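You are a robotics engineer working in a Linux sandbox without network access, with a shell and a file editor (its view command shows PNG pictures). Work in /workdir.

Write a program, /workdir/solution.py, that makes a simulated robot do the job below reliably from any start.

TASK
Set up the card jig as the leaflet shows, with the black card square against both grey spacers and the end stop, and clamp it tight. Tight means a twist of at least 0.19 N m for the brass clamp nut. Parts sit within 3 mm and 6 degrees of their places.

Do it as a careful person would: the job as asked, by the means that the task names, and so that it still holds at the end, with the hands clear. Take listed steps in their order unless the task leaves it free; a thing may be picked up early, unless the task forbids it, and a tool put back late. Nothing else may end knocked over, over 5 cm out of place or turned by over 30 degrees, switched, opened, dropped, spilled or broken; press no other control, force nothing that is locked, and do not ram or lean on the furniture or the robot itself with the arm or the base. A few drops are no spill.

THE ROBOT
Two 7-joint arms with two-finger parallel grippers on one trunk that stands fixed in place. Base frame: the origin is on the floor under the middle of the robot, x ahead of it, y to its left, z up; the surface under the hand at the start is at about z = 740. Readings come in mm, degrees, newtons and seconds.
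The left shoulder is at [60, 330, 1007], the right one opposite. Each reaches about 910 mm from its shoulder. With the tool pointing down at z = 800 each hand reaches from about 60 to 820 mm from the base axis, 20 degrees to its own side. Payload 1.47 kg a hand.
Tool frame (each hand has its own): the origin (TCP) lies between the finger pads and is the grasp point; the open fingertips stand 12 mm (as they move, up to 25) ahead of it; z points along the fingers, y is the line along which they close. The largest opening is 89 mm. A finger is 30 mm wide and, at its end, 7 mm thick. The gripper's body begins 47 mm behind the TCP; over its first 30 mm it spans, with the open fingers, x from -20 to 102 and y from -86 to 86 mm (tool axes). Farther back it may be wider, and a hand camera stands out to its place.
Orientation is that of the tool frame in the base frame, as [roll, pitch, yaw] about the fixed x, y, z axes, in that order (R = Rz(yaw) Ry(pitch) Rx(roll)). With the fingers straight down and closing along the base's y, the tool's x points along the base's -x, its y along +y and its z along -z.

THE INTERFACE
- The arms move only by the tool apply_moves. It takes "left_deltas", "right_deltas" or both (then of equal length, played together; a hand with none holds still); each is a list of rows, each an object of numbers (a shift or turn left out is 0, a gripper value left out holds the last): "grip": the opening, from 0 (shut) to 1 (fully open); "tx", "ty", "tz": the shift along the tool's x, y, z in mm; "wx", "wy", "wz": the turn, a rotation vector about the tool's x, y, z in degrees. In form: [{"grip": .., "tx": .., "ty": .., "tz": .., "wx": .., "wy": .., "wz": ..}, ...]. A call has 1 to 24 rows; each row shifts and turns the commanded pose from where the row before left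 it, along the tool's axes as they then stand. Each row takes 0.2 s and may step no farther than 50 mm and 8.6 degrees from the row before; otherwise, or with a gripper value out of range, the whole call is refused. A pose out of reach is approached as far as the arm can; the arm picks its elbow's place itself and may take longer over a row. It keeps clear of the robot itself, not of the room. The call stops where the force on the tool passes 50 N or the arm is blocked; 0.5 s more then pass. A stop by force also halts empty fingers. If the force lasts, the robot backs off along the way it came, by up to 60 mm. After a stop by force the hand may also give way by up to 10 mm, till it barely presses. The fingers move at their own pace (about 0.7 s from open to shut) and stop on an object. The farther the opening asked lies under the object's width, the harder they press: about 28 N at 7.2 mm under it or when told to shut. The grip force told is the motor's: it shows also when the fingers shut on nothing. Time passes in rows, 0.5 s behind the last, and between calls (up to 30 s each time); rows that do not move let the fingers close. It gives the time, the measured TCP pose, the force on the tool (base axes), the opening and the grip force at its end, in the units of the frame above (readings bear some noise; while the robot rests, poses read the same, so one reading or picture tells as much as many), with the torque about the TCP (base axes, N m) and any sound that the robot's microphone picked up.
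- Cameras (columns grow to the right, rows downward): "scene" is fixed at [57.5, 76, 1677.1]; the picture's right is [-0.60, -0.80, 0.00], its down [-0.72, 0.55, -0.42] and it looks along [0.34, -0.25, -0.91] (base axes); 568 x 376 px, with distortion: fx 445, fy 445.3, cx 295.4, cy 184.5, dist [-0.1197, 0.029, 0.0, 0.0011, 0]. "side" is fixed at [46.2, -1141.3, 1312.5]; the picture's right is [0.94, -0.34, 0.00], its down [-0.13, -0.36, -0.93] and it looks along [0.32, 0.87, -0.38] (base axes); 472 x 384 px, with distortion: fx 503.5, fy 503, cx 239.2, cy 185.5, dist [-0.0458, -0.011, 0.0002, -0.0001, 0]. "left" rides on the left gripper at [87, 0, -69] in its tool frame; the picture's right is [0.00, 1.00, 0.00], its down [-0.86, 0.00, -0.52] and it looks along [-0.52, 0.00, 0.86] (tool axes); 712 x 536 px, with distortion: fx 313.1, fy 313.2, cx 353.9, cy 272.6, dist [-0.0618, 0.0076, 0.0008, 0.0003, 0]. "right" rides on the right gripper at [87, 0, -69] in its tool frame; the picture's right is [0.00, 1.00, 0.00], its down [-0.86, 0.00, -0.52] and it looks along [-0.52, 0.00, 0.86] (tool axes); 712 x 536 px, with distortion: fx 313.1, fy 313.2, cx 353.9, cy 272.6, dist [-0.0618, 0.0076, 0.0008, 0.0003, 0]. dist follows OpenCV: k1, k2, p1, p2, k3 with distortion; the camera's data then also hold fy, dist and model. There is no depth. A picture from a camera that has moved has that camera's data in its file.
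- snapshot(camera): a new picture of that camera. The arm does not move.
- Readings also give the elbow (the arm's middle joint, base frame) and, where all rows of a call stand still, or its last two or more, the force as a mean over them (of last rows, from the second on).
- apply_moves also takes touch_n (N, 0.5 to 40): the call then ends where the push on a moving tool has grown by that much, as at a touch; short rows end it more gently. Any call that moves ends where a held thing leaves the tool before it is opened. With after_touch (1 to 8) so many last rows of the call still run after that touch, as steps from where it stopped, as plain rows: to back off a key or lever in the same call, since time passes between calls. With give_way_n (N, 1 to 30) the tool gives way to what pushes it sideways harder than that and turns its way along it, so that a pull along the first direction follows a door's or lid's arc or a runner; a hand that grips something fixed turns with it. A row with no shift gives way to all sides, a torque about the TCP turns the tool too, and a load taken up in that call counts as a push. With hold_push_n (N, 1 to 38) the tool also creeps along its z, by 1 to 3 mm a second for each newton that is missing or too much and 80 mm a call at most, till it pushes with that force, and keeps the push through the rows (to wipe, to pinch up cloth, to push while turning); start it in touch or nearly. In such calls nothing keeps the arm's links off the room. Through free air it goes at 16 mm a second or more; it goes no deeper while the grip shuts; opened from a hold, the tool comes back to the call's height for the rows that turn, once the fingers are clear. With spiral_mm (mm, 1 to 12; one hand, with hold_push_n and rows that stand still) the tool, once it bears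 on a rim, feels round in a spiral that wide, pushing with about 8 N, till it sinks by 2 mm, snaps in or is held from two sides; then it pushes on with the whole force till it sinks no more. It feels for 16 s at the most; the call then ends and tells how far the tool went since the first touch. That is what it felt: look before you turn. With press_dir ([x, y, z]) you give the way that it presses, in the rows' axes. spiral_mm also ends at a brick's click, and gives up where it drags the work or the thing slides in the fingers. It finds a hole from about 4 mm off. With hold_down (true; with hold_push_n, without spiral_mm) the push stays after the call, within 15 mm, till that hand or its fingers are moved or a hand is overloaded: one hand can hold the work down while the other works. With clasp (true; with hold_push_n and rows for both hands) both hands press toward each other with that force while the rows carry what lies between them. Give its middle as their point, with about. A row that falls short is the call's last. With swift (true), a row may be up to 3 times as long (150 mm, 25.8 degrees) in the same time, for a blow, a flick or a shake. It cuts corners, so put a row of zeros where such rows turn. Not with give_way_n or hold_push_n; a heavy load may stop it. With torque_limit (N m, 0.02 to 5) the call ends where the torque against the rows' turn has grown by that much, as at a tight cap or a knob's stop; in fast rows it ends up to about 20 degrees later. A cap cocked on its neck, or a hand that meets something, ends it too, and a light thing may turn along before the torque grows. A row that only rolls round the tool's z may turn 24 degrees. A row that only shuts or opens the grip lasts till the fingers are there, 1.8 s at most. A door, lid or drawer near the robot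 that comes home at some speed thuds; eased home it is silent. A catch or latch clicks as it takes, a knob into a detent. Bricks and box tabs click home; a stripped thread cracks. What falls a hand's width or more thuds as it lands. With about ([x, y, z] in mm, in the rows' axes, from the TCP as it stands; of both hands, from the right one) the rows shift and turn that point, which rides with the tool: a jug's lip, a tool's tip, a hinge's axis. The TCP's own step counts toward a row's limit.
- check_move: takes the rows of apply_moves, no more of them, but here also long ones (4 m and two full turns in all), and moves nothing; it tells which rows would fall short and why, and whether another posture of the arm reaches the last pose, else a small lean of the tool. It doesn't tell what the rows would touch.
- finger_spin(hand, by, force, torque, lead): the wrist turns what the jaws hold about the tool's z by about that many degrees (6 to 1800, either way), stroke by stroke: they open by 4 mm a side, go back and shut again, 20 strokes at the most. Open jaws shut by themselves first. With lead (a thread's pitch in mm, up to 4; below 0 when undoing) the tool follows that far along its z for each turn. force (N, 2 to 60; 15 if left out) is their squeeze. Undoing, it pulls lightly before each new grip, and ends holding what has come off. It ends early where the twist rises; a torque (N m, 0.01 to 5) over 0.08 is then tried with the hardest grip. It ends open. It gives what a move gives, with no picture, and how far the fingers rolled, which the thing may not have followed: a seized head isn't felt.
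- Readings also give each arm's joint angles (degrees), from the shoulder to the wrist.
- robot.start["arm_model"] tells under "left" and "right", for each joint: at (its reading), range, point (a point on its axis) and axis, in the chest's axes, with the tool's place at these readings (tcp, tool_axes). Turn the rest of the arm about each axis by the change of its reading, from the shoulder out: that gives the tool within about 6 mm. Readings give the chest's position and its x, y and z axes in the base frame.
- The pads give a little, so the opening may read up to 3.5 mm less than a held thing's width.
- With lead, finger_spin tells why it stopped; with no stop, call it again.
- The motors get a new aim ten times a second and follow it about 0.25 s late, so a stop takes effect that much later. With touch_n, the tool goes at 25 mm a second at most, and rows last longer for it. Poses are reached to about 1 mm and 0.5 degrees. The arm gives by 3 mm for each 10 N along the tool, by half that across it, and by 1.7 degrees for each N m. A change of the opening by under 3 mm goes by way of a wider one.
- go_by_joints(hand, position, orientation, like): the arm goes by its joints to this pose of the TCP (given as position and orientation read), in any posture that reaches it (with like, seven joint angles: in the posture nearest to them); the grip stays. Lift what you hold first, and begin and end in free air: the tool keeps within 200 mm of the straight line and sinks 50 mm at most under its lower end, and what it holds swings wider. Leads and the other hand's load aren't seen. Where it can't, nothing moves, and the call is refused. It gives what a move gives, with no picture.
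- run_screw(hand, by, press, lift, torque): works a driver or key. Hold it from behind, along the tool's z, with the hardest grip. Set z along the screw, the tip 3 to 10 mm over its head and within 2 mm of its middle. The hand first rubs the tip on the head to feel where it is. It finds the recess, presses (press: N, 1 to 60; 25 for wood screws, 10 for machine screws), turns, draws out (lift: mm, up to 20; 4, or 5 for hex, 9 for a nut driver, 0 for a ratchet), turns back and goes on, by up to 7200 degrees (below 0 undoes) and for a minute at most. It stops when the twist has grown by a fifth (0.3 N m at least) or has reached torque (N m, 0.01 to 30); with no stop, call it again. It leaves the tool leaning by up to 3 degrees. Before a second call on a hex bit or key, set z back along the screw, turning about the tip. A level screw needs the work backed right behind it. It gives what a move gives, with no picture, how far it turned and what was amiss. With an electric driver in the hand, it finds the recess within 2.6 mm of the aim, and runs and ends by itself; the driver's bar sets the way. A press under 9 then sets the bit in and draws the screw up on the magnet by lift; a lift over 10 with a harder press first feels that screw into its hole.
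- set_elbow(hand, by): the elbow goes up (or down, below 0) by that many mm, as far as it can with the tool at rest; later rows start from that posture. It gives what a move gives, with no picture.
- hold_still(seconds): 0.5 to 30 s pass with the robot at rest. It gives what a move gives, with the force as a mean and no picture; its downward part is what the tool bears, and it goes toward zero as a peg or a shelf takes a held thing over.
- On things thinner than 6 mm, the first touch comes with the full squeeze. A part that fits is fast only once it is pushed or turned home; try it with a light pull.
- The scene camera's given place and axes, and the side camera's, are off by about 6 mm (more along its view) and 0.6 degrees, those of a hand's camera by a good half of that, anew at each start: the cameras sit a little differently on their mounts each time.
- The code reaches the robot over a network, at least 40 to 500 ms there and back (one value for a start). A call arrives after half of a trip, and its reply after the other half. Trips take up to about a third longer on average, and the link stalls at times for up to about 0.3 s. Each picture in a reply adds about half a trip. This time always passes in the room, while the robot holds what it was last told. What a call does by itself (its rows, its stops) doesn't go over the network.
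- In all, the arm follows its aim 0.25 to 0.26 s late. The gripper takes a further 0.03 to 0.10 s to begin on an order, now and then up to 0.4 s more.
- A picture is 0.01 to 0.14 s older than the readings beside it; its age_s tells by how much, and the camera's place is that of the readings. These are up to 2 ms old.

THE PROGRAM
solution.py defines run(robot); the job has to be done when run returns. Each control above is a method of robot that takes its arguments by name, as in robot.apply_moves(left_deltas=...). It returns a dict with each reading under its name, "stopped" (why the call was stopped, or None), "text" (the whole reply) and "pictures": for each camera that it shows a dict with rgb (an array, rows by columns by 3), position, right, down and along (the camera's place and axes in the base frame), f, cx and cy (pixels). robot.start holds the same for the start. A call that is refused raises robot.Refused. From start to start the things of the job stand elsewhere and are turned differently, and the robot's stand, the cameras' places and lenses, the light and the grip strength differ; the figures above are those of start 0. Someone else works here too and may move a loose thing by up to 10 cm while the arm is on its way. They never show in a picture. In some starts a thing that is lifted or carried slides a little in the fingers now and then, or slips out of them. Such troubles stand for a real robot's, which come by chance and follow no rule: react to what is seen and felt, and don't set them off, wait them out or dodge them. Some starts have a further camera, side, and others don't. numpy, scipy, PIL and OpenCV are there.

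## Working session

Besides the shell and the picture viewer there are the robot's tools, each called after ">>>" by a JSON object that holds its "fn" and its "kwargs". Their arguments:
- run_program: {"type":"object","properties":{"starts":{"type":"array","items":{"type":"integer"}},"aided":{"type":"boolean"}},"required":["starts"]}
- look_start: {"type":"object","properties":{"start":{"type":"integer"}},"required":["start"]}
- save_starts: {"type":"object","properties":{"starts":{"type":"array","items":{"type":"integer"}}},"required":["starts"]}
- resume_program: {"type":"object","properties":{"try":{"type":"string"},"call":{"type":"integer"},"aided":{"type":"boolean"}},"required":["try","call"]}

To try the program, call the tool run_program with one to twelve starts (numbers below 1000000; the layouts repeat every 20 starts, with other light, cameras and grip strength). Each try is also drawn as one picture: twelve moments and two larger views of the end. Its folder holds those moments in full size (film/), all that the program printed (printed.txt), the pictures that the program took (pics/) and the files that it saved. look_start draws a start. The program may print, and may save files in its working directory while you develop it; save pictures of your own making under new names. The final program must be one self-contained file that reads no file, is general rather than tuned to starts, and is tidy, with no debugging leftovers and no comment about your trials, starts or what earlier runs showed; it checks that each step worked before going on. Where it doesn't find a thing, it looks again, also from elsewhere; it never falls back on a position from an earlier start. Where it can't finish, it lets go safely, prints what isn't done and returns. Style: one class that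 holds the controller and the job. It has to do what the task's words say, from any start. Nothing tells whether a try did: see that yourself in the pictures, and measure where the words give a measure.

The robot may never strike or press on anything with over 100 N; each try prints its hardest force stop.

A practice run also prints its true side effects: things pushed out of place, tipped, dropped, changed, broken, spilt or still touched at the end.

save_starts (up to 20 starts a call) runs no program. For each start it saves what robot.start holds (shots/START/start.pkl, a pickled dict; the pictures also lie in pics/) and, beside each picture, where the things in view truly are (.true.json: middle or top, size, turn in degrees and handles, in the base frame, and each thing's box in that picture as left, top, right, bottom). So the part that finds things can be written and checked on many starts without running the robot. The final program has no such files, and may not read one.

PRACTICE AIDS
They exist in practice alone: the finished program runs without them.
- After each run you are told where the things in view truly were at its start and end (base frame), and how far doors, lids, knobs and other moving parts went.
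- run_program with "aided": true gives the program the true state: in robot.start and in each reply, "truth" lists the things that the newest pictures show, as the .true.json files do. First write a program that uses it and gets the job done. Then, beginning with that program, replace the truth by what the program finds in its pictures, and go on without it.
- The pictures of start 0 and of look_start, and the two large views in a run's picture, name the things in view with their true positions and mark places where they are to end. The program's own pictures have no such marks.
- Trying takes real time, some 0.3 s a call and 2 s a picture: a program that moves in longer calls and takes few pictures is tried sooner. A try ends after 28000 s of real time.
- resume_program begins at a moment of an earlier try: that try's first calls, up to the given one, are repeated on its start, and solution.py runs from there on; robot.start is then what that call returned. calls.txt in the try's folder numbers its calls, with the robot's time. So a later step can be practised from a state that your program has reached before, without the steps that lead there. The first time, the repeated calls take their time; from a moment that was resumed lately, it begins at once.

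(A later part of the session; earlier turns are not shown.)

```bash
cd /workdir; cat src/b_vision.py
```

```text
# ---------------------------------------------------------------------------------- pictures

FAINT_EDGE = 0.35


def make_view(picture, camera, blind=()):
    """A picture with its camera's pose. blind lists the solids that stand in the camera's way."""
    image = cv2.GaussianBlur(picture['rgb'].astype(np.float32), (0, 0), 0.6)
    return SimpleNamespace(
        image=image, camera=camera, blind=list(blind), dist=np.array(picture['dist'], float),
        focal=np.array([picture['f'], picture['fy']]), centre=np.array([picture['cx'], picture['cy']]))


def reframed(view, matrix):
    """The same view in another frame, into which the matrix leads."""
    return SimpleNamespace(**{**vars(view), 'camera': matrix @ view.camera, 'blind': placed(matrix, view.blind)})


def behind(view, solids):
    """The same view with more solids in the camera's way."""
    return SimpleNamespace(**{**vars(view), 'blind': view.blind + list(solids)})


def project(view, points):
    local = (points - view.camera[:3, 3]) @ view.camera[:3, :3]
    x, y = np.moveaxis(local[..., :2] / np.maximum(local[..., 2:], 1e-3), -1, 0)
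    k1, k2, p1, p2, k3 = view.dist
    r2 = np.minimum(x * x + y * y, 3.0)
    radial = 1 + r2 * (k1 + r2 * (k2 + r2 * k3))
    bent = np.stack([x * radial + 2 * p1 * x * y + p2 * (r2 + 2 * x * x),
                     y * radial + 2 * p2 * x * y + p1 * (r2 + 2 * y * y)], -1)
    return bent * view.focal + view.centre


def sample(view, pixels):
    pixels = np.clip(pixels, -10, 5000).astype(np.float32)
    return cv2.remap(view.image, pixels[..., 0], pixels[..., 1], cv2.INTER_CUBIC, borderMode=cv2.BORDER_REPLICATE)


def colours_at(view, points):
    return sample(view, project(view, points)[None])[0]


def in_sight(view, points):
    flat = points.reshape(-1, 3)
    pixels = project(view, flat)
    inside = ((pixels > 4) & (pixels < np.array(view.image.shape[1::-1]) - 5)).all(1)
    return (inside & ~hidden(flat, view.camera[:3, 3], view.blind)).reshape(points.shape[:-1])


def find_edges(view, points, directions, reach):
    """Search the picture across model edges, up to reach pixels to each side. Gives the pixels of
    the edges found, their normals and their contrast, which is 1 or more for a clear edge."""
    pixels = project(view, points)
    along = project(view, points + 0.1 * directions) - pixels
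    along /= norm(along, axis=1, keepdims=True) + 1e-9
    normals = along[:, ::-1] * (-1, 1)
    offsets = np.arange(-reach - 1, reach + 1.01, 0.5)
    lines = pixels[:, None] + offsets[:, None] * normals[:, None]
    profile = sum(sample(view, lines + shift * along[:, None]) for shift in (-1, 0, 1)) / 3
    change = profile[:, 2:] - profile[:, :-2]
    contrast = norm(2 * change - change.mean(-1, keepdims=True), axis=-1)
    before, middle, after = contrast[:, :-2], contrast[:, 1:-1], contrast[:, 2:]
    peaks = np.sqrt(middle) * ((middle > before) & (middle >= after)) * np.exp(-0.5 * (offsets[2:-2] / reach) ** 2)
    best = np.arange(len(pixels)), peaks.argmax(1)
    curve = np.minimum(before[best] - 2 * middle[best] + after[best], -1e-6)
    offset = offsets[2:-2][best[1]] + 0.25 * np.clip((before[best] - after[best]) / curve, -1, 1)
    clear = 7 + 0.08 * profile[:, 2:-2][best].mean(-1)
    return pixels + offset[:, None] * normals, normals, middle[best] * (peaks[best] > 0) / clear


def showing(part, matrix, view):
    """The rows of the part's edges that the view shows."""
    edges = part.edges
    eye = apply(inverse(matrix), view.camera[:3, 3])
    sight = eye - edges[:, :3]
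    one, other = ((sight * edges[:, i:i + 3]).sum(1) / norm(sight, axis=1) for i in (6, 9))
    edges = edges[np.where(edges[:, 12] > 0, np.maximum(one, other) > edges[:, 12], one * other < 0)]
    if not part.symmetric:
        cores = [(frame, half - 0.3, is_round) for frame, half, is_round in part.solids]
        edges = edges[~hidden(edges[:, :3], eye, cores)]
    return edges[in_sight(view, apply(matrix, edges[:, :3]))]


def evidence(part, matrix, view):
    """For each edge sample that the view should show: how well the picture bears it out, from 0
    to 1, and the direction in which it faces in the picture."""
    edges = showing(part, matrix, view)
    if not len(edges):
        return np.zeros(0), np.zeros(0)
    points = apply(matrix, edges[:, :3])
    pixels, normals, contrast = find_edges(view, points, edges[:, 3:6] @ matrix[:3, :3].T, 1.5)
    near = np.abs(((project(view, points) - pixels) * normals).sum(1)) < 0.9
    outward = normals * np.sign(((pixels - project(view, matrix[:3, 3])) * normals).sum(1))[:, None]
    return near * np.minimum(contrast, 1) ** 2, np.arctan2(outward[:, 1], outward[:, 0])


def fit_part(part, guess, views, spread, reaches=(6, 4, 2.5, 1.5), axes=None):
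    """Fit the part's edges to the views. spread says how far the pose may be expected to lie from
    the guess, as shifts along and turns about the given axes (those of the views' frame if none).
    Gives the pose and its support: the share of the part's edges that the pictures bear out."""
    pivot = pose(guess[:3, 3])
    if axes is not None:
        pivot[:3, :3] = axes[:3, :3]
    rest = inverse(pivot) @ guess
    step, prior = np.zeros(6), 1 / np.array(spread, float) ** 2
    for reach in reaches:
        matrix = pivot @ nudge(step) @ rest
        matches = []
        for view in views:
            edges = showing(part, matrix, view)
            if len(edges):
                pixels, normals, contrast = find_edges(
                    view, apply(matrix, edges[:, :3]), edges[:, 3:6] @ matrix[:3, :3].T, reach)
                good = contrast > FAINT_EDGE
                matches.append((view, edges[good, :3], pixels[good], normals[good]))
        if sum(len(match[1]) for match in matches) < 15:
            return guess, 0.0

        def misses(trial):
            moved = pivot @ nudge(trial) @ rest
            return np.concatenate([((project(view, apply(moved, points)) - pixels) * normals).sum(1)
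                                   for view, points, pixels, normals in matches])

        for _ in range(4):
            miss = misses(step)
            slope = np.stack([(misses(step + 0.01 * unit) - miss) / 0.01 for unit in np.eye(6)], 1)
            weight = 1 / (1 + (miss / max(0.4, reach / 4)) ** 2)
            step -= np.linalg.solve((slope.T * weight) @ slope + np.diag(prior),
                                    (slope.T * weight) @ miss + prior * step)
    matrix = pivot @ nudge(step) @ rest
    borne_out = np.concatenate([evidence(part, matrix, view)[0] for view in views])
    return matrix, borne_out.sum() / max(len(borne_out), 20)


def fit_resting(part, guess, views, floors):
    """Fit a loose part: as lying squarely on one of the floors, unless the views show that it leans."""
    free, support = fit_part(part, guess, views, (4, 4, 3, 3, 3, 4))
    rest = nearest_rest(part, free)
    yaw = step_of(free @ inverse(rest))[5]
    floor = floor_under(free[None, :3, 3], floors + [CARD_REST] * (part is CARD))[0]
    level = pose((*free[:2, 3], floor), yaw) @ rest
    level, level_support = fit_part(part, level, views, (4, 4, 0.2, 0.05, 0.05, 4))
    return (level, level_support) if level_support > support - 0.07 else (free, support)


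def plate_outline(eye):
    """Points and directions along those sides of the plate whose top edge stands against the board."""
    corners = np.c_[rectangle(*PLATE_SIZE), np.full(4, -0.2)]
    rows = []
    for start, end in zip(corners, np.roll(corners, -1, axis=0)):
        if np.cross(end - start, eye - start)[2] > -1000:
            rows += edge(start, end, (0, 0, 1), (0, 0, 1), margin=6)[::2]
    return np.array(rows)[:, :3], np.array(rows)[:, 3:6]


def woodiness(view, jig):
    """The view with an image that is zero on the grey plate, however it is lit, and high on wood."""
    spots = apply(jig, [(x, y, 0) for x in range(-55, 56, 5) for y in range(-70, 71, 5)])
    colours = colours_at(view, spots[in_sight(view, spots)])
    ratio = np.median(colours[:, 0] / np.maximum(colours[:, 2], 1))
    warm = view.image[..., 0] - ratio * view.image[..., 2]
    return SimpleNamespace(**{**vars(view), 'image': np.dstack([warm + 100] * 3)})


def fit_plate(views, jig, calibrating=False):
    """Fit the plate's pose to views of it and, when calibrating from several sides, the hand
    camera's place on its mount. Gives the correction to the mount, the plate's pose and the share
    of the plate's edges that the pictures bear out."""
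    views = [woodiness(view, jig) for view in views]
    cameras = [view.camera for view in views]
    spread = np.array([4, 4, 6, 0.5, 0.5, 0.5, 30, 30, 2, 10, 0.5] if calibrating else
                      [0.01] * 6 + [3, 3, 0.3, 2, 0.1])
    values = np.zeros(11)       # the mount's shift and turn, the plate's shift and yaw, the edges' bias

    def arrange(trial):
        for view, camera in zip(views, cameras):
            view.camera = camera @ nudge(trial[:6])
        return jig @ pose(trial[6:9], trial[9])

    for reach in (16, 10, 6, 3, 2):
        plate, matches, count = arrange(values), [], 0
        for view in views:
            points, directions = plate_outline(apply(inverse(plate), view.camera[:3, 3]))
            seen = in_sight(view, apply(plate, points))
            pixels, normals, contrast = find_edges(view, apply(plate, points), directions @ plate[:3, :3].T, reach)
            good = seen & (contrast > FAINT_EDGE)
            matches.append((view, points[good], pixels[good], normals[good]))
            count += seen.sum()

        def misses(trial):
            moved = arrange(trial)
            return np.concatenate([((project(view, apply(moved, points)) - pixels) * normals).sum(1) + trial[10]
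                                   for view, points, pixels, normals in matches] + [trial / spread])

        values = least_squares(misses, values, loss='cauchy', f_scale=max(0.4, reach / 5)).x
    return nudge(values[:6]), arrange(values), np.sum(np.abs(misses(values)[:-11]) < 1) / max(count, 1)


def leaflet_frame(foot, lean, yaw):
    """The leaflet's frame: x points out of its back, z up along it."""
    return pose((foot, 0, TABLE_TOP), yaw) @ pose(pitch=lean)


def find_leaflet(views):
    """Find the leaflet's plane as the one on which the other views show the same print as the
    first. Gives the solids that the hands have to keep out of."""
    grid = np.array([[(0, y, z) for y in range(-150, 151, 2)] for z in range(12, 100, 2)], float)

    def agreement(values):
        points = apply(leaflet_frame(*values), grid)
        seen = [in_sight(view, points) for view in views]
        prints = [cv2.GaussianBlur(sample(view, project(view, points)).mean(-1), (0, 0), 1) for view in views]
        shared = [(seen[0] & other_seen, other) for other_seen, other in zip(seen[1:], prints[1:])]
        likeness = [np.corrcoef(prints[0][both], other[both])[0, 1] for both, other in shared if both.sum() > 600]
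        return np.nan_to_num(np.mean(likeness)) if likeness else 0.0

    start = max(((foot, 30.0, 0.0) for foot in range(110, 260, 4)), key=agreement)
    simplex = np.vstack([start, start + np.diag([4.0, 3.0, 2.0])])
    best = minimize(lambda values: (values - start) ** 2 @ (0, 0.001, 0.004) - agreement(values), start,
                    method='Nelder-Mead', options={'initial_simplex': simplex, 'xatol': 0.2, 'fatol': 1e-3})
    frame = leaflet_frame(*best.x) if -best.fun > 0.6 else leaflet_frame(135, 30, 0)    # as near as it can stand
    return placed(frame, [block((-4, -215, -10), (200, 210, 320))])
```

```bash
cd /workdir; cat src/c_detect.py
```

```text
# ---------------------------------------------------------------------------------- finding things

def fixed_view(picture):
    """A view in the base frame, from the camera's place as the robot gives it."""
    camera = pose(picture['position'])
    camera[:3, :3] = np.array([picture['right'], picture['down'], picture['along']]).T
    return make_view(picture, camera)


def ground_grid(low, high, z, pitch):
    """Points on a level plane; rows go along y and columns along x."""
    x, y = np.meshgrid(np.arange(low[0], high[0], pitch), np.arange(low[1], high[1], pitch))
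    return np.dstack([x, y, np.full_like(x, z)])


def spot_plate(view):
    """Look for the grey plate on the wooden board. Gives a score up to 1 and the plate's pose."""
    grid = ground_grid((150, -550), (900, 450), PLATE_HEIGHT, 3.0)
    image = sample(view, project(view, grid))
    warmth = ((image[..., 0] - image[..., 2]) / (image.sum(-1) + 60)).astype(np.float32)
    seen = in_sight(view, grid).astype(np.float32)
    patch = ground_grid((-126, -126), (127, 127), 0, 3.0)
    best = 0.0, np.eye(4)
    for yaw in range(-40, 41, 4):
        out = (np.abs(apply(pose(yaw=-yaw), patch)[..., :2]) - np.array(PLATE_SIZE) / 2).max(-1)
        inner, rim = (out < -2).astype(np.float32), ((out > 2) & (out < 14)).astype(np.float32)
        means, spread, share = [], 0.0, 1.0
        for mask in (inner, rim):
            count = np.maximum(cv2.filter2D(seen, -1, mask, borderType=cv2.BORDER_CONSTANT), 1)
            mean, square = (cv2.filter2D(seen * warmth ** power, -1, mask, borderType=cv2.BORDER_CONSTANT) / count
                            for power in (1, 2))
            means.append(mean)
            spread = spread + np.maximum(square - mean ** 2, 0)
            share = np.minimum(share, count / mask.sum())
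        step = np.maximum(means[1] - means[0], 0)
        score = step ** 2 / (step ** 2 + 2 * spread + 0.002) * (share > 0.85)
        top = np.unravel_index(score.argmax(), score.shape)
        if score[top] > best[0]:
            best = score[top], pose(grid[top], yaw)
    return best


def find_white(view):
    """The colour that white takes in this camera, judged by the wood round the plate."""
    points = ground_grid((-100, -190), (85, 185), BOARD_TOP, 4.0).reshape(-1, 3)
    points = points[(floor_under(points, SURFACES + POSTS + [PLATE, CARD_REST]) == BOARD_TOP) & in_sight(view, points)]
    return np.median(colours_at(view, points), axis=0) / (0.94, 0.84, 0.68)


def has_colour(colours, name):
    """Which of the colours, given as shares of white, go by this name. Brass and the
    glossy card may shine white."""
    red, green, blue = np.moveaxis(colours, -1, 0)
    light = colours.mean(-1)
    warm, greenish = (red - blue) / (light + 0.15), (green - (red + blue) / 2) / (light + 0.15)
    plain = (np.abs(warm + 0.02) < 0.15) & (np.abs(greenish) < 0.1)
    return {'blue': warm < -0.5,
            'yellow': (warm > 0.5) & (greenish > 0.2),
            'brass': ((warm > 0.05) & (greenish > -0.02) & (light > 0.15)) | (light > 0.95),
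            'black': (colours.max(-1) < 0.3) | plain,
            'white': plain & (light > 0.6),
            'grey': plain & (light > 0.3)}[name]


MAP_LEVEL, MAP_PITCH = -4.0, 1.5


def aim_of(view):
    """The middle of what a hand camera sees of the bench, past the fingers."""
    eye, sight = view.camera[:3, 3], view.camera[:3, :3] @ (0, -0.15, 1)
    return (eye + sight * (MAP_LEVEL - eye[2]) / sight[2])[:2]


def make_map(view, white, reach):
    """The view as seen from straight above, within reach of the point that it looks at. It holds
    the colours, the places near dark spots, and the edges' directions as doubled angles."""
    eye, middle = view.camera[:3, 3], aim_of(view)
    grid = ground_grid(middle - reach, middle + reach, MAP_LEVEL, MAP_PITCH)
    seen = in_sight(view, grid)
    colours = (sample(view, project(view, grid)) / white).astype(np.float32)
    light = colours.max(-1)
    dark = (light < 0.65 * cv2.morphologyEx(light, cv2.MORPH_CLOSE, np.ones((9, 9)))) | (light < 0.2) | ~seen
    tones = np.sqrt(np.maximum(colours, 0) + 0.02)
    tones = 2 * tones - tones.mean(-1, keepdims=True)
    doubled = -((cv2.Sobel(tones, -1, 1, 0) + 1j * cv2.Sobel(tones, -1, 0, 1)) ** 2).sum(-1)
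    doubled = doubled / (np.abs(doubled) + 0.1) * seen
    field = cv2.GaussianBlur(doubled.real, (0, 0), 1) + 1j * cv2.GaussianBlur(doubled.imag, (0, 0), 1)
    return SimpleNamespace(eye=eye, white=white, grid=grid, seen=seen, colours=colours, field=field,
                           dark=cv2.dilate(dark.astype(np.uint8), np.ones((3, 3))) > 0)


def map_cells(chart, places, points):
    """The map's rows and columns in which the points show, once shifted to each of the places."""
    x, y, z = ((places[:, i, None] - chart.eye[i]).astype(np.float32) + points[:, i].astype(np.float32)
               for i in range(3))
    scale = np.float32((MAP_LEVEL - chart.eye[2]) / MAP_PITCH) / z
    corner = ((chart.eye - chart.grid[0, 0]) / MAP_PITCH + 0.5).astype(np.float32)
    return (np.clip(y * scale + corner[1], 0, chart.seen.shape[0] - 1).astype(int),
            np.clip(x * scale + corner[0], 0, chart.seen.shape[1] - 1).astype(int))


def edge_match(chart, part, matrix, places):
    """How well the map follows the part's edges and holes, with its pose shifted to each place.
    The worst of its four sides counts as much as all of them together."""
    scores = np.zeros(len(places))
    holes = np.array([(x, 0, part.size[2] / 2) for x in part.holes if matrix[2, 2] > 0.8]).reshape(-1, 3)
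    likely = chart.dark[map_cells(chart, places, apply(matrix, holes))].all(1)
    places, edges = places[likely], part.edges[::3]
    points = apply(matrix, edges[:, :3])
    along, one, other = (edges[:, i:i + 3] @ matrix[:3, :3].T for i in (3, 6, 9))
    sight = chart.eye - places
    one, other = (sight @ normal.T > (points * normal).sum(1) for normal in (one, other))
    shown = (one != other) | (one & (edges[:, 12] > 0))
    slant = (sight[:, :2] @ (1, 1j) / sight[:, 2]).astype(np.complex64)
    along = (along[:, :2] @ (1, 1j)).astype(np.complex64) - slant[:, None] * along[:, 2].astype(np.float32)
    length = np.abs(along) + 1e-6
    agreement = (chart.field[map_cells(chart, places, points)] * along.conj() ** 2).real / length
    level = (edges[:, :3] / part.size)[:, np.argsort(np.abs(matrix[2, :3]))[:2]]
    sides = np.eye(4, dtype=np.float32)[2 * np.abs(level).argmax(1) + (level.sum(1) > 0)]
    matched, lengths = (agreement * shown) @ sides, (length * shown) @ sides + 1e-3
    scores[likely] = (matched.sum(1) / lengths.sum(1) + (matched / lengths).min(1)) / 2
    return scores


def likeness(part, matrix, view, white):
    """How much the view looks like the part at this pose, from 0 to 1. Its edges, its colour, its
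    holes and each of its sides all have to be there; the sides the more so where no hole shows."""
    if in_sight(view, apply(matrix, part.edges[:, :3])).mean() < 0.75:
        return 0.0
    borne_out, facing = evidence(part, matrix, view)
    frame, half, _ = part.solids[0]
    body = apply(matrix @ frame, np.array(list(product((-0.6, -0.3, 0.3, 0.6), repeat=3))) * half)
    marks = [borne_out.mean(), has_colour(colours_at(view, body) / white, part.colour).mean() + 0.4]
    holes = part.holes if matrix[2, 2] > 0.8 else ()
    for x in holes:
        spots = apply(matrix, np.c_[np.vstack([(x, 0), circle(6.5, 8, x)]), np.full(9, part.size[2] / 2)])
        light = colours_at(view, spots).mean(-1)
        marks.append(1.4 - light[0] / max(np.median(light[1:]), 1))
    for angle in np.arange(8) * np.pi / 4:
        side = borne_out[np.cos(facing - angle) > 0.6]
        marks.append((side.mean() if len(side) > 2 else 0.3) + (0.5 if holes else 0.2))
    return min(marks)


def guesses(part, rest, chart, cells, floors, taken):
    """The likeliest poses of a part that lies in the given way and shows at one of the map's cells."""
    places = []
    for level in {frame[2, 3] + half[2] for frame, half, _ in floors}:
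        middles = cells + (chart.eye - cells) * (level + rest[2, 3] - MAP_LEVEL) / (chart.eye[2] - MAP_LEVEL)
        middles = middles[floor_under(middles, floors) == level]
        places.append(middles[clearance(middles, taken) > 0] - rest[:3, 3])
    places = np.vstack(places)
    spin = 1 if part.is_round and tilt(rest) < 1 else 180 if part.symmetric and tilt(rest) % 90 < 1 else 360
    yaws = range(0, spin, 10)
    scores = np.array([edge_match(chart, part, pose(yaw=yaw) @ rest, places) for yaw in yaws])
    best = scores.max(0)
    for rank in range(5):
        if best.max(initial=0) < 0.14:
            break
        top = best.argmax()
        for flip in range(0, spin if rank < 2 else 1, 180):
            yield pose(places[top], yaws[scores[:, top].argmax()] + flip) @ rest
        best[norm(places - places[top], axis=1) < 8] = 0


def spot(part, rests, chart, view, floors, taken):
    """Find the parts of this kind that lie on the floors in one of the given ways, but not inside
    the taken solids. Gives their poses."""
    coloured = cv2.blur((has_colour(chart.colours, part.colour) & chart.seen).astype(np.float32),
                        (int(part.size[1] / MAP_PITCH) | 1,) * 2)
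    busy = cv2.blur(np.abs(chart.field), (int(1.2 * part.size[0] / MAP_PITCH) | 1,) * 2)
    cells = chart.grid[::2, ::2][((coloured > 0.35) & (busy > 0.08))[::2, ::2]]
    fits = []
    for i, rest in enumerate(rests):
        for guess in guesses(part, rest, chart, cells, floors + [CARD_REST] * (part is CARD), taken):
            if i < len(part.rests):
                square, _ = fit_part(part, guess, [view], (4, 4, 2, 0.3, 0.3, 6))
                fits.append((likeness(part, square, view, chart.white) + 0.03, square))
            for rounds in range(3):
                guess, support = fit_part(part, guess, [view], (4, 4, 3, 6, 6, 6))
                if not 0.3 + 0.1 * rounds < support < 0.9:
                    break
            fits.append((likeness(part, guess, view, chart.white), guess))
    found = []
    for mark, matrix in sorted(fits, key=lambda fit: -fit[0]):
        if mark > 0.7 and not inside(part, matrix, taken, 3) and not any(
                same_place(part, matrix, other) for other in found):
            found.append(matrix)
    return found


@cache
def leanings(part, steep):
    """Ways in which the part may lean on something, with its lowest point on the floor."""
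    rolls = (22, 45, 68) if part is CLAMP or steep else (22,) if part.is_round else (15,)
    rolls += tuple(-roll for roll in rolls if part is CLAMP)
    turns = [pose(roll=roll) for roll in rolls]
    if not part.is_round:
        turns += [pose(pitch=pitch) @ part.rests[0] for pitch in ((15, 32, 50) if steep else (15,))]
    if steep and part in (STOP, CLAMP):
        turns += [pose(pitch=pitch) @ part.rests[1] for pitch in (22, 45)]
    return [raised(turn, -apply(turn, part.edges[:, :3])[:, 2].min()) for turn in turns]


def survey(parts, sought, view, white, reach, floors, taken):
    """Find loose parts of these kinds in a view, as (part, pose). Pale parts that lean or lie on
    their side take long to find: of those, only the kind that is sought is looked for in that way."""
    chart = make_map(view, white, reach)
    found = []
    for part in sorted(parts, key=lambda part: -part.size[0]):
        rests = part.rests + leanings(part, part is sought) if part in (sought, RISER, CLAMP) else part.rests[:1]
        others = [solid for other, matrix in found for solid in placed(matrix, other.solids)]
        found += [(part, matrix) for matrix in spot(part, rests, chart, behind(view, others), floors, taken + others)]
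    return found
```

```bash
cd /workdir; sed -n 1,380p src/d_job.py
```

```text
# ---------------------------------------------------------------------------------- the job

CALIBRATION_VIEWS = (((30, 0), 270, 30, 15), ((0, -75), 185, 30, -8), ((0, 75), 190, 40, 8),
                     ((-20, 0), 170, 105, 0), ((0, 0), 200, 160, 25))     # aim, distance, wrist turn, lean
LOOKOUTS = ((10, 0), (0, -130), (100, 300), (0, 140), (110, -80), (110, 120), (110, 450), (-30, 320))
CARD_DROP = (-1.5, -7.0, 5.0)   # where the card is let go, from its seat: a finger needs room by the spacers
CARD_GAP = 0.5                  # the least gap that a picture can tell from none
CARD_OVERLAP = -2.0             # with less of a gap, the card's edge lies on top of the stop
NUT_TORQUE = 0.27               # N m; safely over the 0.19 that counts as tight
BLOCKED = 100.0                 # the cost of a pose in which the hand would touch something


class Unfinished(Exception):
    """The job cannot go on; the text says why."""


class CardJig:
    """The controller of both arms, and the job."""

    def __init__(self, robot):
        self.robot = robot
        self.state = robot.start
        self.bench = {}                                         # the bench frame, as each arm reads it
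        self.plate = np.eye(4)                                  # where the plate is now
        self.mount = dict.fromkeys(SIDE, CAMERA_MOUNT)
        self.white = {}                                         # for each hand that is calibrated
        self.active = None                                      # the hand that is over the bench
        self.load = None                                        # the hold on the part in that hand
        self.leaflet = []
        self.loose = []                                         # (part, pose) as last seen
        self.seated = []                                        # (part, pose) on the jig
        self.misses = []                                        # (hand, tool pose) of grips that failed

    # ------------------------------------------------------------------ the arms

    def tool(self, hand):
        roll, pitch, yaw = self.state[hand + '_orientation']
        return inverse(self.bench[hand]) @ pose(self.state[hand + '_position'], yaw, pitch, roll)

    def opening(self, hand):
        return self.state[hand + '_width']

    def shoulder(self, hand):
        return apply(inverse(self.bench[hand]), (60, 330 * SIDE[hand], 1007))

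    def bearing(self, hand, point):
        x, y, _ = point - self.shoulder(hand)
        return np.degrees(np.arctan2(y, x))

    def wrist_turn(self, hand, tool):
        """Where the last joint stands in its range of one turn. At both ends of that range the
        camera points at the arm's own shoulder; the elbow can make up for some 25 degrees more."""
        return SIDE[hand] * (heading(tool) - self.bearing(hand, tool[:3, 3])) % 360

    def stretch(self, hand, tool):
        """The distance from shoulder to wrist; the straight arm spans 649 mm."""
        wrist = apply(tool, (0, 0, -247)) - self.shoulder(hand)
        along = wrist @ tool[:3, 2]
        return np.hypot(along, norm(wrist - along * tool[:3, 2]) - 76)

    def turn_toward(self, hand, start, goal):
        """The turn about the vertical from start to goal that the wrist can make."""
        joint = self.state[hand + '_joint angles'][6] + 180
        now = joint + wrap(self.wrist_turn(hand, start) - joint)
        ends = self.wrist_turn(hand, goal) + np.array([-360, 0, 360])
        end = min(ends[(ends > -15) & (ends < 375)], key=lambda value: abs(value - now))
        swing = wrap(self.bearing(hand, goal[:3, 3]) - self.bearing(hand, start[:3, 3]))
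        return SIDE[hand] * (end - now) + swing

    def nearer_hand(self, point):
        return min(SIDE, key=lambda hand: norm(self.shoulder(hand) - point) - 60 * (hand == self.active))

    # ------------------------------------------------------------------ moving

    def send(self, hand, rows, **options):
        """Play rows; False if the robot stopped them."""
        for first in range(0, len(rows), 24):
            self.state = self.robot.apply_moves(**{hand + '_deltas': rows[first:first + 24]}, **options)
            if self.state['stopped']:
                return False
        return True

    def move(self, hand, goal, pace=35.0, turn=None, opening=None, **options):
        """Go straight to a pose, by pace mm a row; False if the robot stopped on the way."""
        start = self.tool(hand)
        way = [start] + between(start, goal, pace, turn)
        rows = [dict(zip(('tx', 'ty', 'tz', 'wx', 'wy', 'wz'), step_of(inverse(last) @ here).tolist()))
                for last, here in zip(way, way[1:])]
        if opening is not None:
            rows[0]['grip'] = min(1.0, float(opening) / FULL_OPENING)
        return self.send(hand, rows, **options)

    def shift(self, hand, by, pace=35.0, **options):
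        return self.move(hand, pose(by) @ self.tool(hand), pace, **options)

    def settle(self, hand, goal, within):
        """Correct the error that a move has left; False if the robot stopped."""
        for _ in range(5):
            error = goal[:3, 3] - self.tool(hand)[:3, 3]
            if norm(error[:2]) < within and abs(error[2]) < 1.5:
                break
            if not self.shift(hand, 0.7 * error, 5):
                return False
        return True

    def grip(self, hand, opening):
        self.send(hand, [{'grip': float(np.clip(opening / FULL_OPENING, 0, 1))}])

    def rise(self, hand, height):
        """Go straight up to at least this height; False if the robot stopped."""
        lack = height - self.tool(hand)[2, 3]
        return lack < 2 or self.shift(hand, (0, 0, lack), 11 if self.load else 25)

    def unfold(self, hand):
        """An upper arm that is turned over backward brings the first joint to its end on the far
        side of the bench. Swing such an arm over, high above the bench, so that it leans forward."""
        _, lean, twist, *_ = self.state[hand + '_joint angles']
        if lean < 0 and twist < 0 and self.rise(hand, 190):
            bearing = self.bearing(hand, np.zeros(3))
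            turn = float(np.clip(self.wrist_turn(hand, self.tool(hand)), 40, 320))
            spot = apply(pose(self.shoulder(hand) * (1, 1, 0), bearing), (480, 0, 200))
            goal = self.bench[hand] @ downward(spot, bearing + SIDE[hand] * turn)
            with suppress(self.robot.Refused):
                self.state = self.robot.go_by_joints(
                    hand=hand, position=goal[:3, 3].tolist(),
                    orientation=Rotation.from_matrix(goal[:3, :3]).as_euler('xyz', degrees=True).tolist(),
                    like=[float(-SIDE[hand] * bearing - 35), 15, 40, 105, -10, 65, turn - 175])

    def travel(self, hand, goal, opening=None):
        """Go to a pose over the things on the bench; False if the hand did not get there."""
        if self.active != hand:
            self.park('left' if hand == 'right' else 'right')
            self.active = hand
        points = hand_points(self.opening(hand), opening or self.opening(hand))
        if self.load:
            points = np.vstack([points, apply(self.load.held, self.load.part.edges[::2, :3])])
        solids = self.obstacles() + [UNSEEN]
        for _ in range(3):
            self.unfold(hand)
            start = self.tool(hand)
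            turn = self.turn_toward(hand, start, goal)
            for height in range(20, 240, 8):
                up, over = (raised(end, max(0.0, height - end[2, 3])) for end in (start, goal))
                swept = np.vstack([apply(tool, points) for tool in [up] + between(up, over, 12, turn)])
                if clearance(swept, solids).min() > 9:
                    break
            if not (self.rise(hand, height) and self.move(hand, over, 22 if self.load else 40, turn, opening)):
                return False
            if apart(self.tool(hand), over) < 6:
                return over[2, 3] < goal[2, 3] + 2 or self.move(hand, goal, 10, touch_n=10)
        return False

    def park(self, hand):
        """Take a hand up and away to its own side."""
        side, plate = SIDE[hand], self.bench[hand][:3, 3]
        self.rise(hand, 130)
        spot = apply(inverse(self.bench[hand]), (330, side * max(330, 370 + side * plate[1]), plate[2] + 290))
        goal = downward(spot, self.bearing(hand, spot) + side * 40)
        self.move(hand, goal, 45, self.turn_toward(hand, self.tool(hand), goal))

    # ------------------------------------------------------------------ looking

    def look(self, hand):
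        picture = self.robot.snapshot(camera=hand)['pictures'][hand]
        tool = self.tool(hand)
        return make_view(picture, tool @ self.mount[hand], placed(tool, hand_solids(self.opening(hand))))

    def look_at(self, hand, point, distance, turn=25.0, lean=12.0):
        """Picture a point from above, with the wrist at the given place in its range."""
        bearing = self.bearing(hand, point)
        sight = np.array([-np.sin(np.radians(22)), 0, np.cos(np.radians(22))])
        about = downward((0, 0, 0), bearing + SIDE[hand] * turn, lean) @ pose(-CAMERA_MOUNT[:3, 3] - distance * sight)
        for toward_shoulder in range(0, 45, 4):
            goal = pose(point, bearing) @ pose(pitch=-toward_shoulder) @ pose(yaw=-bearing) @ about
            gap = clearance(apply(goal, hand_points(FULL_OPENING, FULL_OPENING)), self.obstacles()).min()
            if self.stretch(hand, goal) < 625 and gap > 12:
                break
        self.travel(hand, goal, None if self.load else FULL_OPENING)
        self.state = self.robot.hold_still(seconds=0.5)
        return self.look(hand)

    def find_plate(self):
        """Place the jig roughly, from the first pictures or else from new ones."""
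        pictures = self.state['pictures']
        score, plate = max((spot_plate(fixed_view(pictures[name])) for name in ('scene', 'right', 'left')),
                           key=lambda result: result[0])
        lookouts = [(430, -100), (430, -350), (430, 150), (580, -100)]
        while score < 0.75:
            if not lookouts:
                raise Unfinished('the jig plate was not found')
            self.bench = dict.fromkeys(SIDE, pose((*lookouts.pop(0), PLATE_HEIGHT)))
            view = self.look_at(self.nearer_hand(np.zeros(3)), np.zeros(3), 420)
            score, plate = spot_plate(reframed(view, self.bench['right']))
        self.bench = dict.fromkeys(SIDE, plate)

    def ready(self, hand):
        """Before a hand's first work, measure the plate and the camera's mount with it."""
        if hand in self.white:
            return hand
        for _ in range(3):
            views = [self.look_at(hand, apply(self.plate, (*aim, 0)), *stance) for aim, *stance in CALIBRATION_VIEWS]
            score, plate = spot_plate(reframed(views[0], self.bench[hand]))
            plate = inverse(self.bench[hand]) @ plate if score > 0.75 and not self.white else self.plate
            correction, plate, support = fit_plate(views, plate, calibrating=True)
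            if support > 0.7:
                break
        else:
            raise Unfinished('the jig plate could not be measured')
        error = plate @ inverse(self.plate)
        measured = self.bench[hand] @ error
        self.bench.update({arm: measured for arm in SIDE if arm not in self.white})
        self.mount[hand] = self.mount[hand] @ correction
        views = [reframed(view, inverse(error)) for view in views[:3]]
        for view in views:
            view.camera = view.camera @ correction
        self.white[hand] = find_white(views[0])
        self.leaflet = self.leaflet or find_leaflet(views)
        for view in reversed(views):
            self.scan(hand, view)
        return hand

    def follow_plate(self, hand, view):
        """The plate lies loose on its board. If the view doesn't show it in its place, look for it
        from above and take the new place over; True if that was needed."""
        def fit(guess):
            on_top = placed(guess @ inverse(self.plate), self.solids(self.seated))
            if self.load:
                on_top += placed(self.tool(hand) @ self.load.held, self.load.part.solids)
            _, plate, support = fit_plate([behind(view, on_top)], guess)
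            return pose((*plate[:2, 3], 0), step_of(plate)[5]), support

        plate, support = fit(self.plate)
        if support > 0.8 and apart(plate, self.plate) < 1.6:
            return False
        for turn in (25, 115, 205):
            view = self.look_at(hand, self.plate[:3, 3], 270, turn)
            plate, support = fit(self.plate)
            if support < 0.8:
                plate, support = fit(inverse(self.bench[hand]) @ spot_plate(reframed(view, self.bench[hand]))[1])
            if support > 0.7:
                shift, self.plate = plate @ inverse(self.plate), plate
                self.seated = [(part, shift @ matrix) for part, matrix in self.seated]
                if self.load:
                    self.load.target = shift @ self.load.target
                return True
        raise Unfinished('the jig plate is no longer seen')

    def solids(self, things, but=None):
        """The solids of (part, pose) pairs, but for the one at the given pose."""
        return [solid for part, matrix in things for solid in placed(matrix, part.solids)
                if but is None or norm(matrix[:3, 3] - but[:3, 3]) > 8]

    def obstacles(self, but=None):
        jig = placed(self.plate, [PLATE] + PIN_SOLIDS) + self.solids(self.seated)
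        return FIXTURES + self.leaflet + jig + self.solids(self.loose, but)

    def floors(self):
        """What a loose part may lie on."""
        return SURFACES + placed(self.plate, [PLATE]) + self.solids(self.seated[:1])

    def scan(self, hand, view, sought=None):
        """Bring the list of loose parts up to date with a view; gives the poses of the sought kind."""
        wanted = list(dict.fromkeys(step.part for step in STEPS[len(self.seated):]))
        taken = POSTS + NEIGHBOURS + self.leaflet + self.solids(self.seated)
        reach = 0.9 * view.camera[2, 3]
        found = survey(wanted, sought, view, self.white[hand], reach, self.floors(), taken)

        def stands(part, matrix):
            """Whether an earlier sighting still holds."""
            gone = part is sought and norm(matrix[:2, 3] - aim_of(view)) < reach - 40 and in_sight(
                view, apply(matrix, part.edges[:, :3])).all()
            return not gone and not any(other is part and same_place(part, matrix, place) for other, place in found)

        self.loose = found + [thing for thing in self.loose if thing[0] in wanted and stands(*thing)]
        return [matrix for part, matrix in found if part is sought]

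    def forget(self, part, matrix):
        """Strike whatever was thought to lie in the place of this part."""
        self.loose = [(other, place) for other, place in self.loose if not (
            same_place(part, place, matrix) if other is part else inside(other, place, placed(matrix, part.solids)))]

    def inspect(self, part, point):
        """Measure the part near this point from two close views. Gives its pose and the views, or None."""
        hand = self.ready(self.nearer_hand(point))
        aside = apply(pose(yaw=self.bearing(hand, point)), (0, -50 * np.sign(point[1]), 0))
        views, guesses = [], []
        for aim in (point + aside, point):
            views.append(self.look_at(hand, aim, 185))
            guesses += [guess for guess in self.scan(hand, views[-1], part) if norm(guess[:2, 3] - point[:2]) < 50]
        fits = []
        for guess in guesses:
            others = self.solids(self.seated) + self.solids([thing for thing in self.loose if thing[0] is not part])
            fits.append(fit_resting(part, guess, [behind(view, others) for view in views], self.floors()))
        fits = [(matrix, support) for matrix, support in fits if support > 0.6]
        if not fits:
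            return None
        matrix, _ = max(fits, key=lambda fit: fit[1] - 0.01 * norm(fit[0][:2, 3] - point[:2]))
        self.forget(part, matrix)
        self.loose.append((part, matrix))
        return matrix, views

    def locate(self, part):
        """Find a loose part of this kind: where it was last seen, else round there, else anywhere."""
        lookouts = [np.array([*place, BOARD_TOP]) for place in LOOKOUTS]
        if part is SPACER:
            lookouts.insert(0, lookouts.pop(2))
        misses = 0
        while lookouts and misses < 6:
            known = [matrix for other, matrix in self.loose if other is part]
            if known:
                matrix = min(known, key=lambda matrix: norm(matrix[:3, 3]))
                result = self.inspect(part, matrix[:3, 3])
                if result:
                    return result
                misses += 1
                self.forget(part, matrix)
                lookouts.insert(0, matrix[:3, 3])
            hand = self.ready(self.nearer_hand(lookouts[0]))
            self.scan(hand, self.look_at(hand, lookouts.pop(0), 270, turn=25 + 20 * misses), part)
        raise Unfinished(f'the {part.name} was not found')

    # ------------------------------------------------------------------ planning a hold

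    def effort(self, hand, tool, points, solids, limit=np.inf):
        """How awkward a pose is for the hand: BLOCKED or more if it touches something. Beyond the
        limit, the figure is not worked out in full."""
        stretch = self.stretch(hand, tool)
        if not 290 < stretch < 642:
            return np.inf
        wrist = abs(self.wrist_turn(hand, tool) - 180) + 2 * max(0.0, tilt(tool) - 20)
        cost = 0.5 * max(0.0, stretch - 615) + 0.15 * max(0.0, wrist - 165) + 2 * (1 - tool[1, 1])
        if cost < limit:
            gap = clearance(apply(tool, points), solids).min()
            cost += 3 * max(0.0, 4 - gap) + BLOCKED * (gap < 1)
        return cost

    def best_target(self, hold, targets, solids, limit=np.inf):
        """The easiest of the poses to bring a held part to, and its cost. Where the hand would meet
        the board before the part does, the part has to be dropped from that much higher."""
        points, grasp = hand_points(hold.across, hold.across + 5), inverse(hold.held)
        best = targets[0]
        for target in targets:
            tool = target @ grasp
            drop = max(0.0, BOARD_TOP + 4 - (points @ tool[2, :3]).min() - tool[2, 3])
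            cost = 0.5 * drop ** 2
            if cost < limit:
                cost += self.effort(hold.hand, raised(tool, drop), points, solids, limit - cost)
            if cost < limit:
                best, limit = raised(target, drop), cost
        return best, limit

    def plan(self, part, matrix, targets, purpose):
        """The easiest hold by which the part can be taken from its pose and put at one of the
        targets; None if there is none."""
        solids = self.obstacles(matrix)
        best, least = None, BLOCKED
        for way in sorted(holds(part, matrix, purpose), key=lambda way: way.cost):
            if way.cost >= least:
                break
            if clearance(apply(inverse(way.held), hand_points(way.across, way.across)), part.solids).min() < 0:
                continue
            tool = matrix @ inverse(way.held)
            for hand, room in product(SIDE, (7, 3.5)):
                hold = SimpleNamespace(part=part, hand=hand, room=room, **vars(way))
                points = hand_points(hold.across, min(hold.across + 2 * room, FULL_OPENING))
                hold.cost += 3 * ((room < 7) != hold.pinch) + (hand != self.active)
                hold.cost += 8 * sum(other == hand and apart(tool, missed) < 25 for other, missed in self.misses)
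                hold.cost += self.effort(hand, raised(tool, 2 * hold.pinch), points, solids, least - hold.cost)
                if hold.cost < least:
                    hold.target, cost = self.best_target(hold, targets, solids, least - hold.cost)
                    if cost < least - hold.cost:
                        best, least = hold, hold.cost + cost
        return best

    def free_places(self, part, lie, but=None):
        """The part's given pose, at any yaw, just over the roomiest places on the board. The card
        goes back on to its posts."""
        if part is CARD:
            return [pose((*CARD_REST[0][:2, 3], 3), yaw) for yaw in (0, 180)]
```

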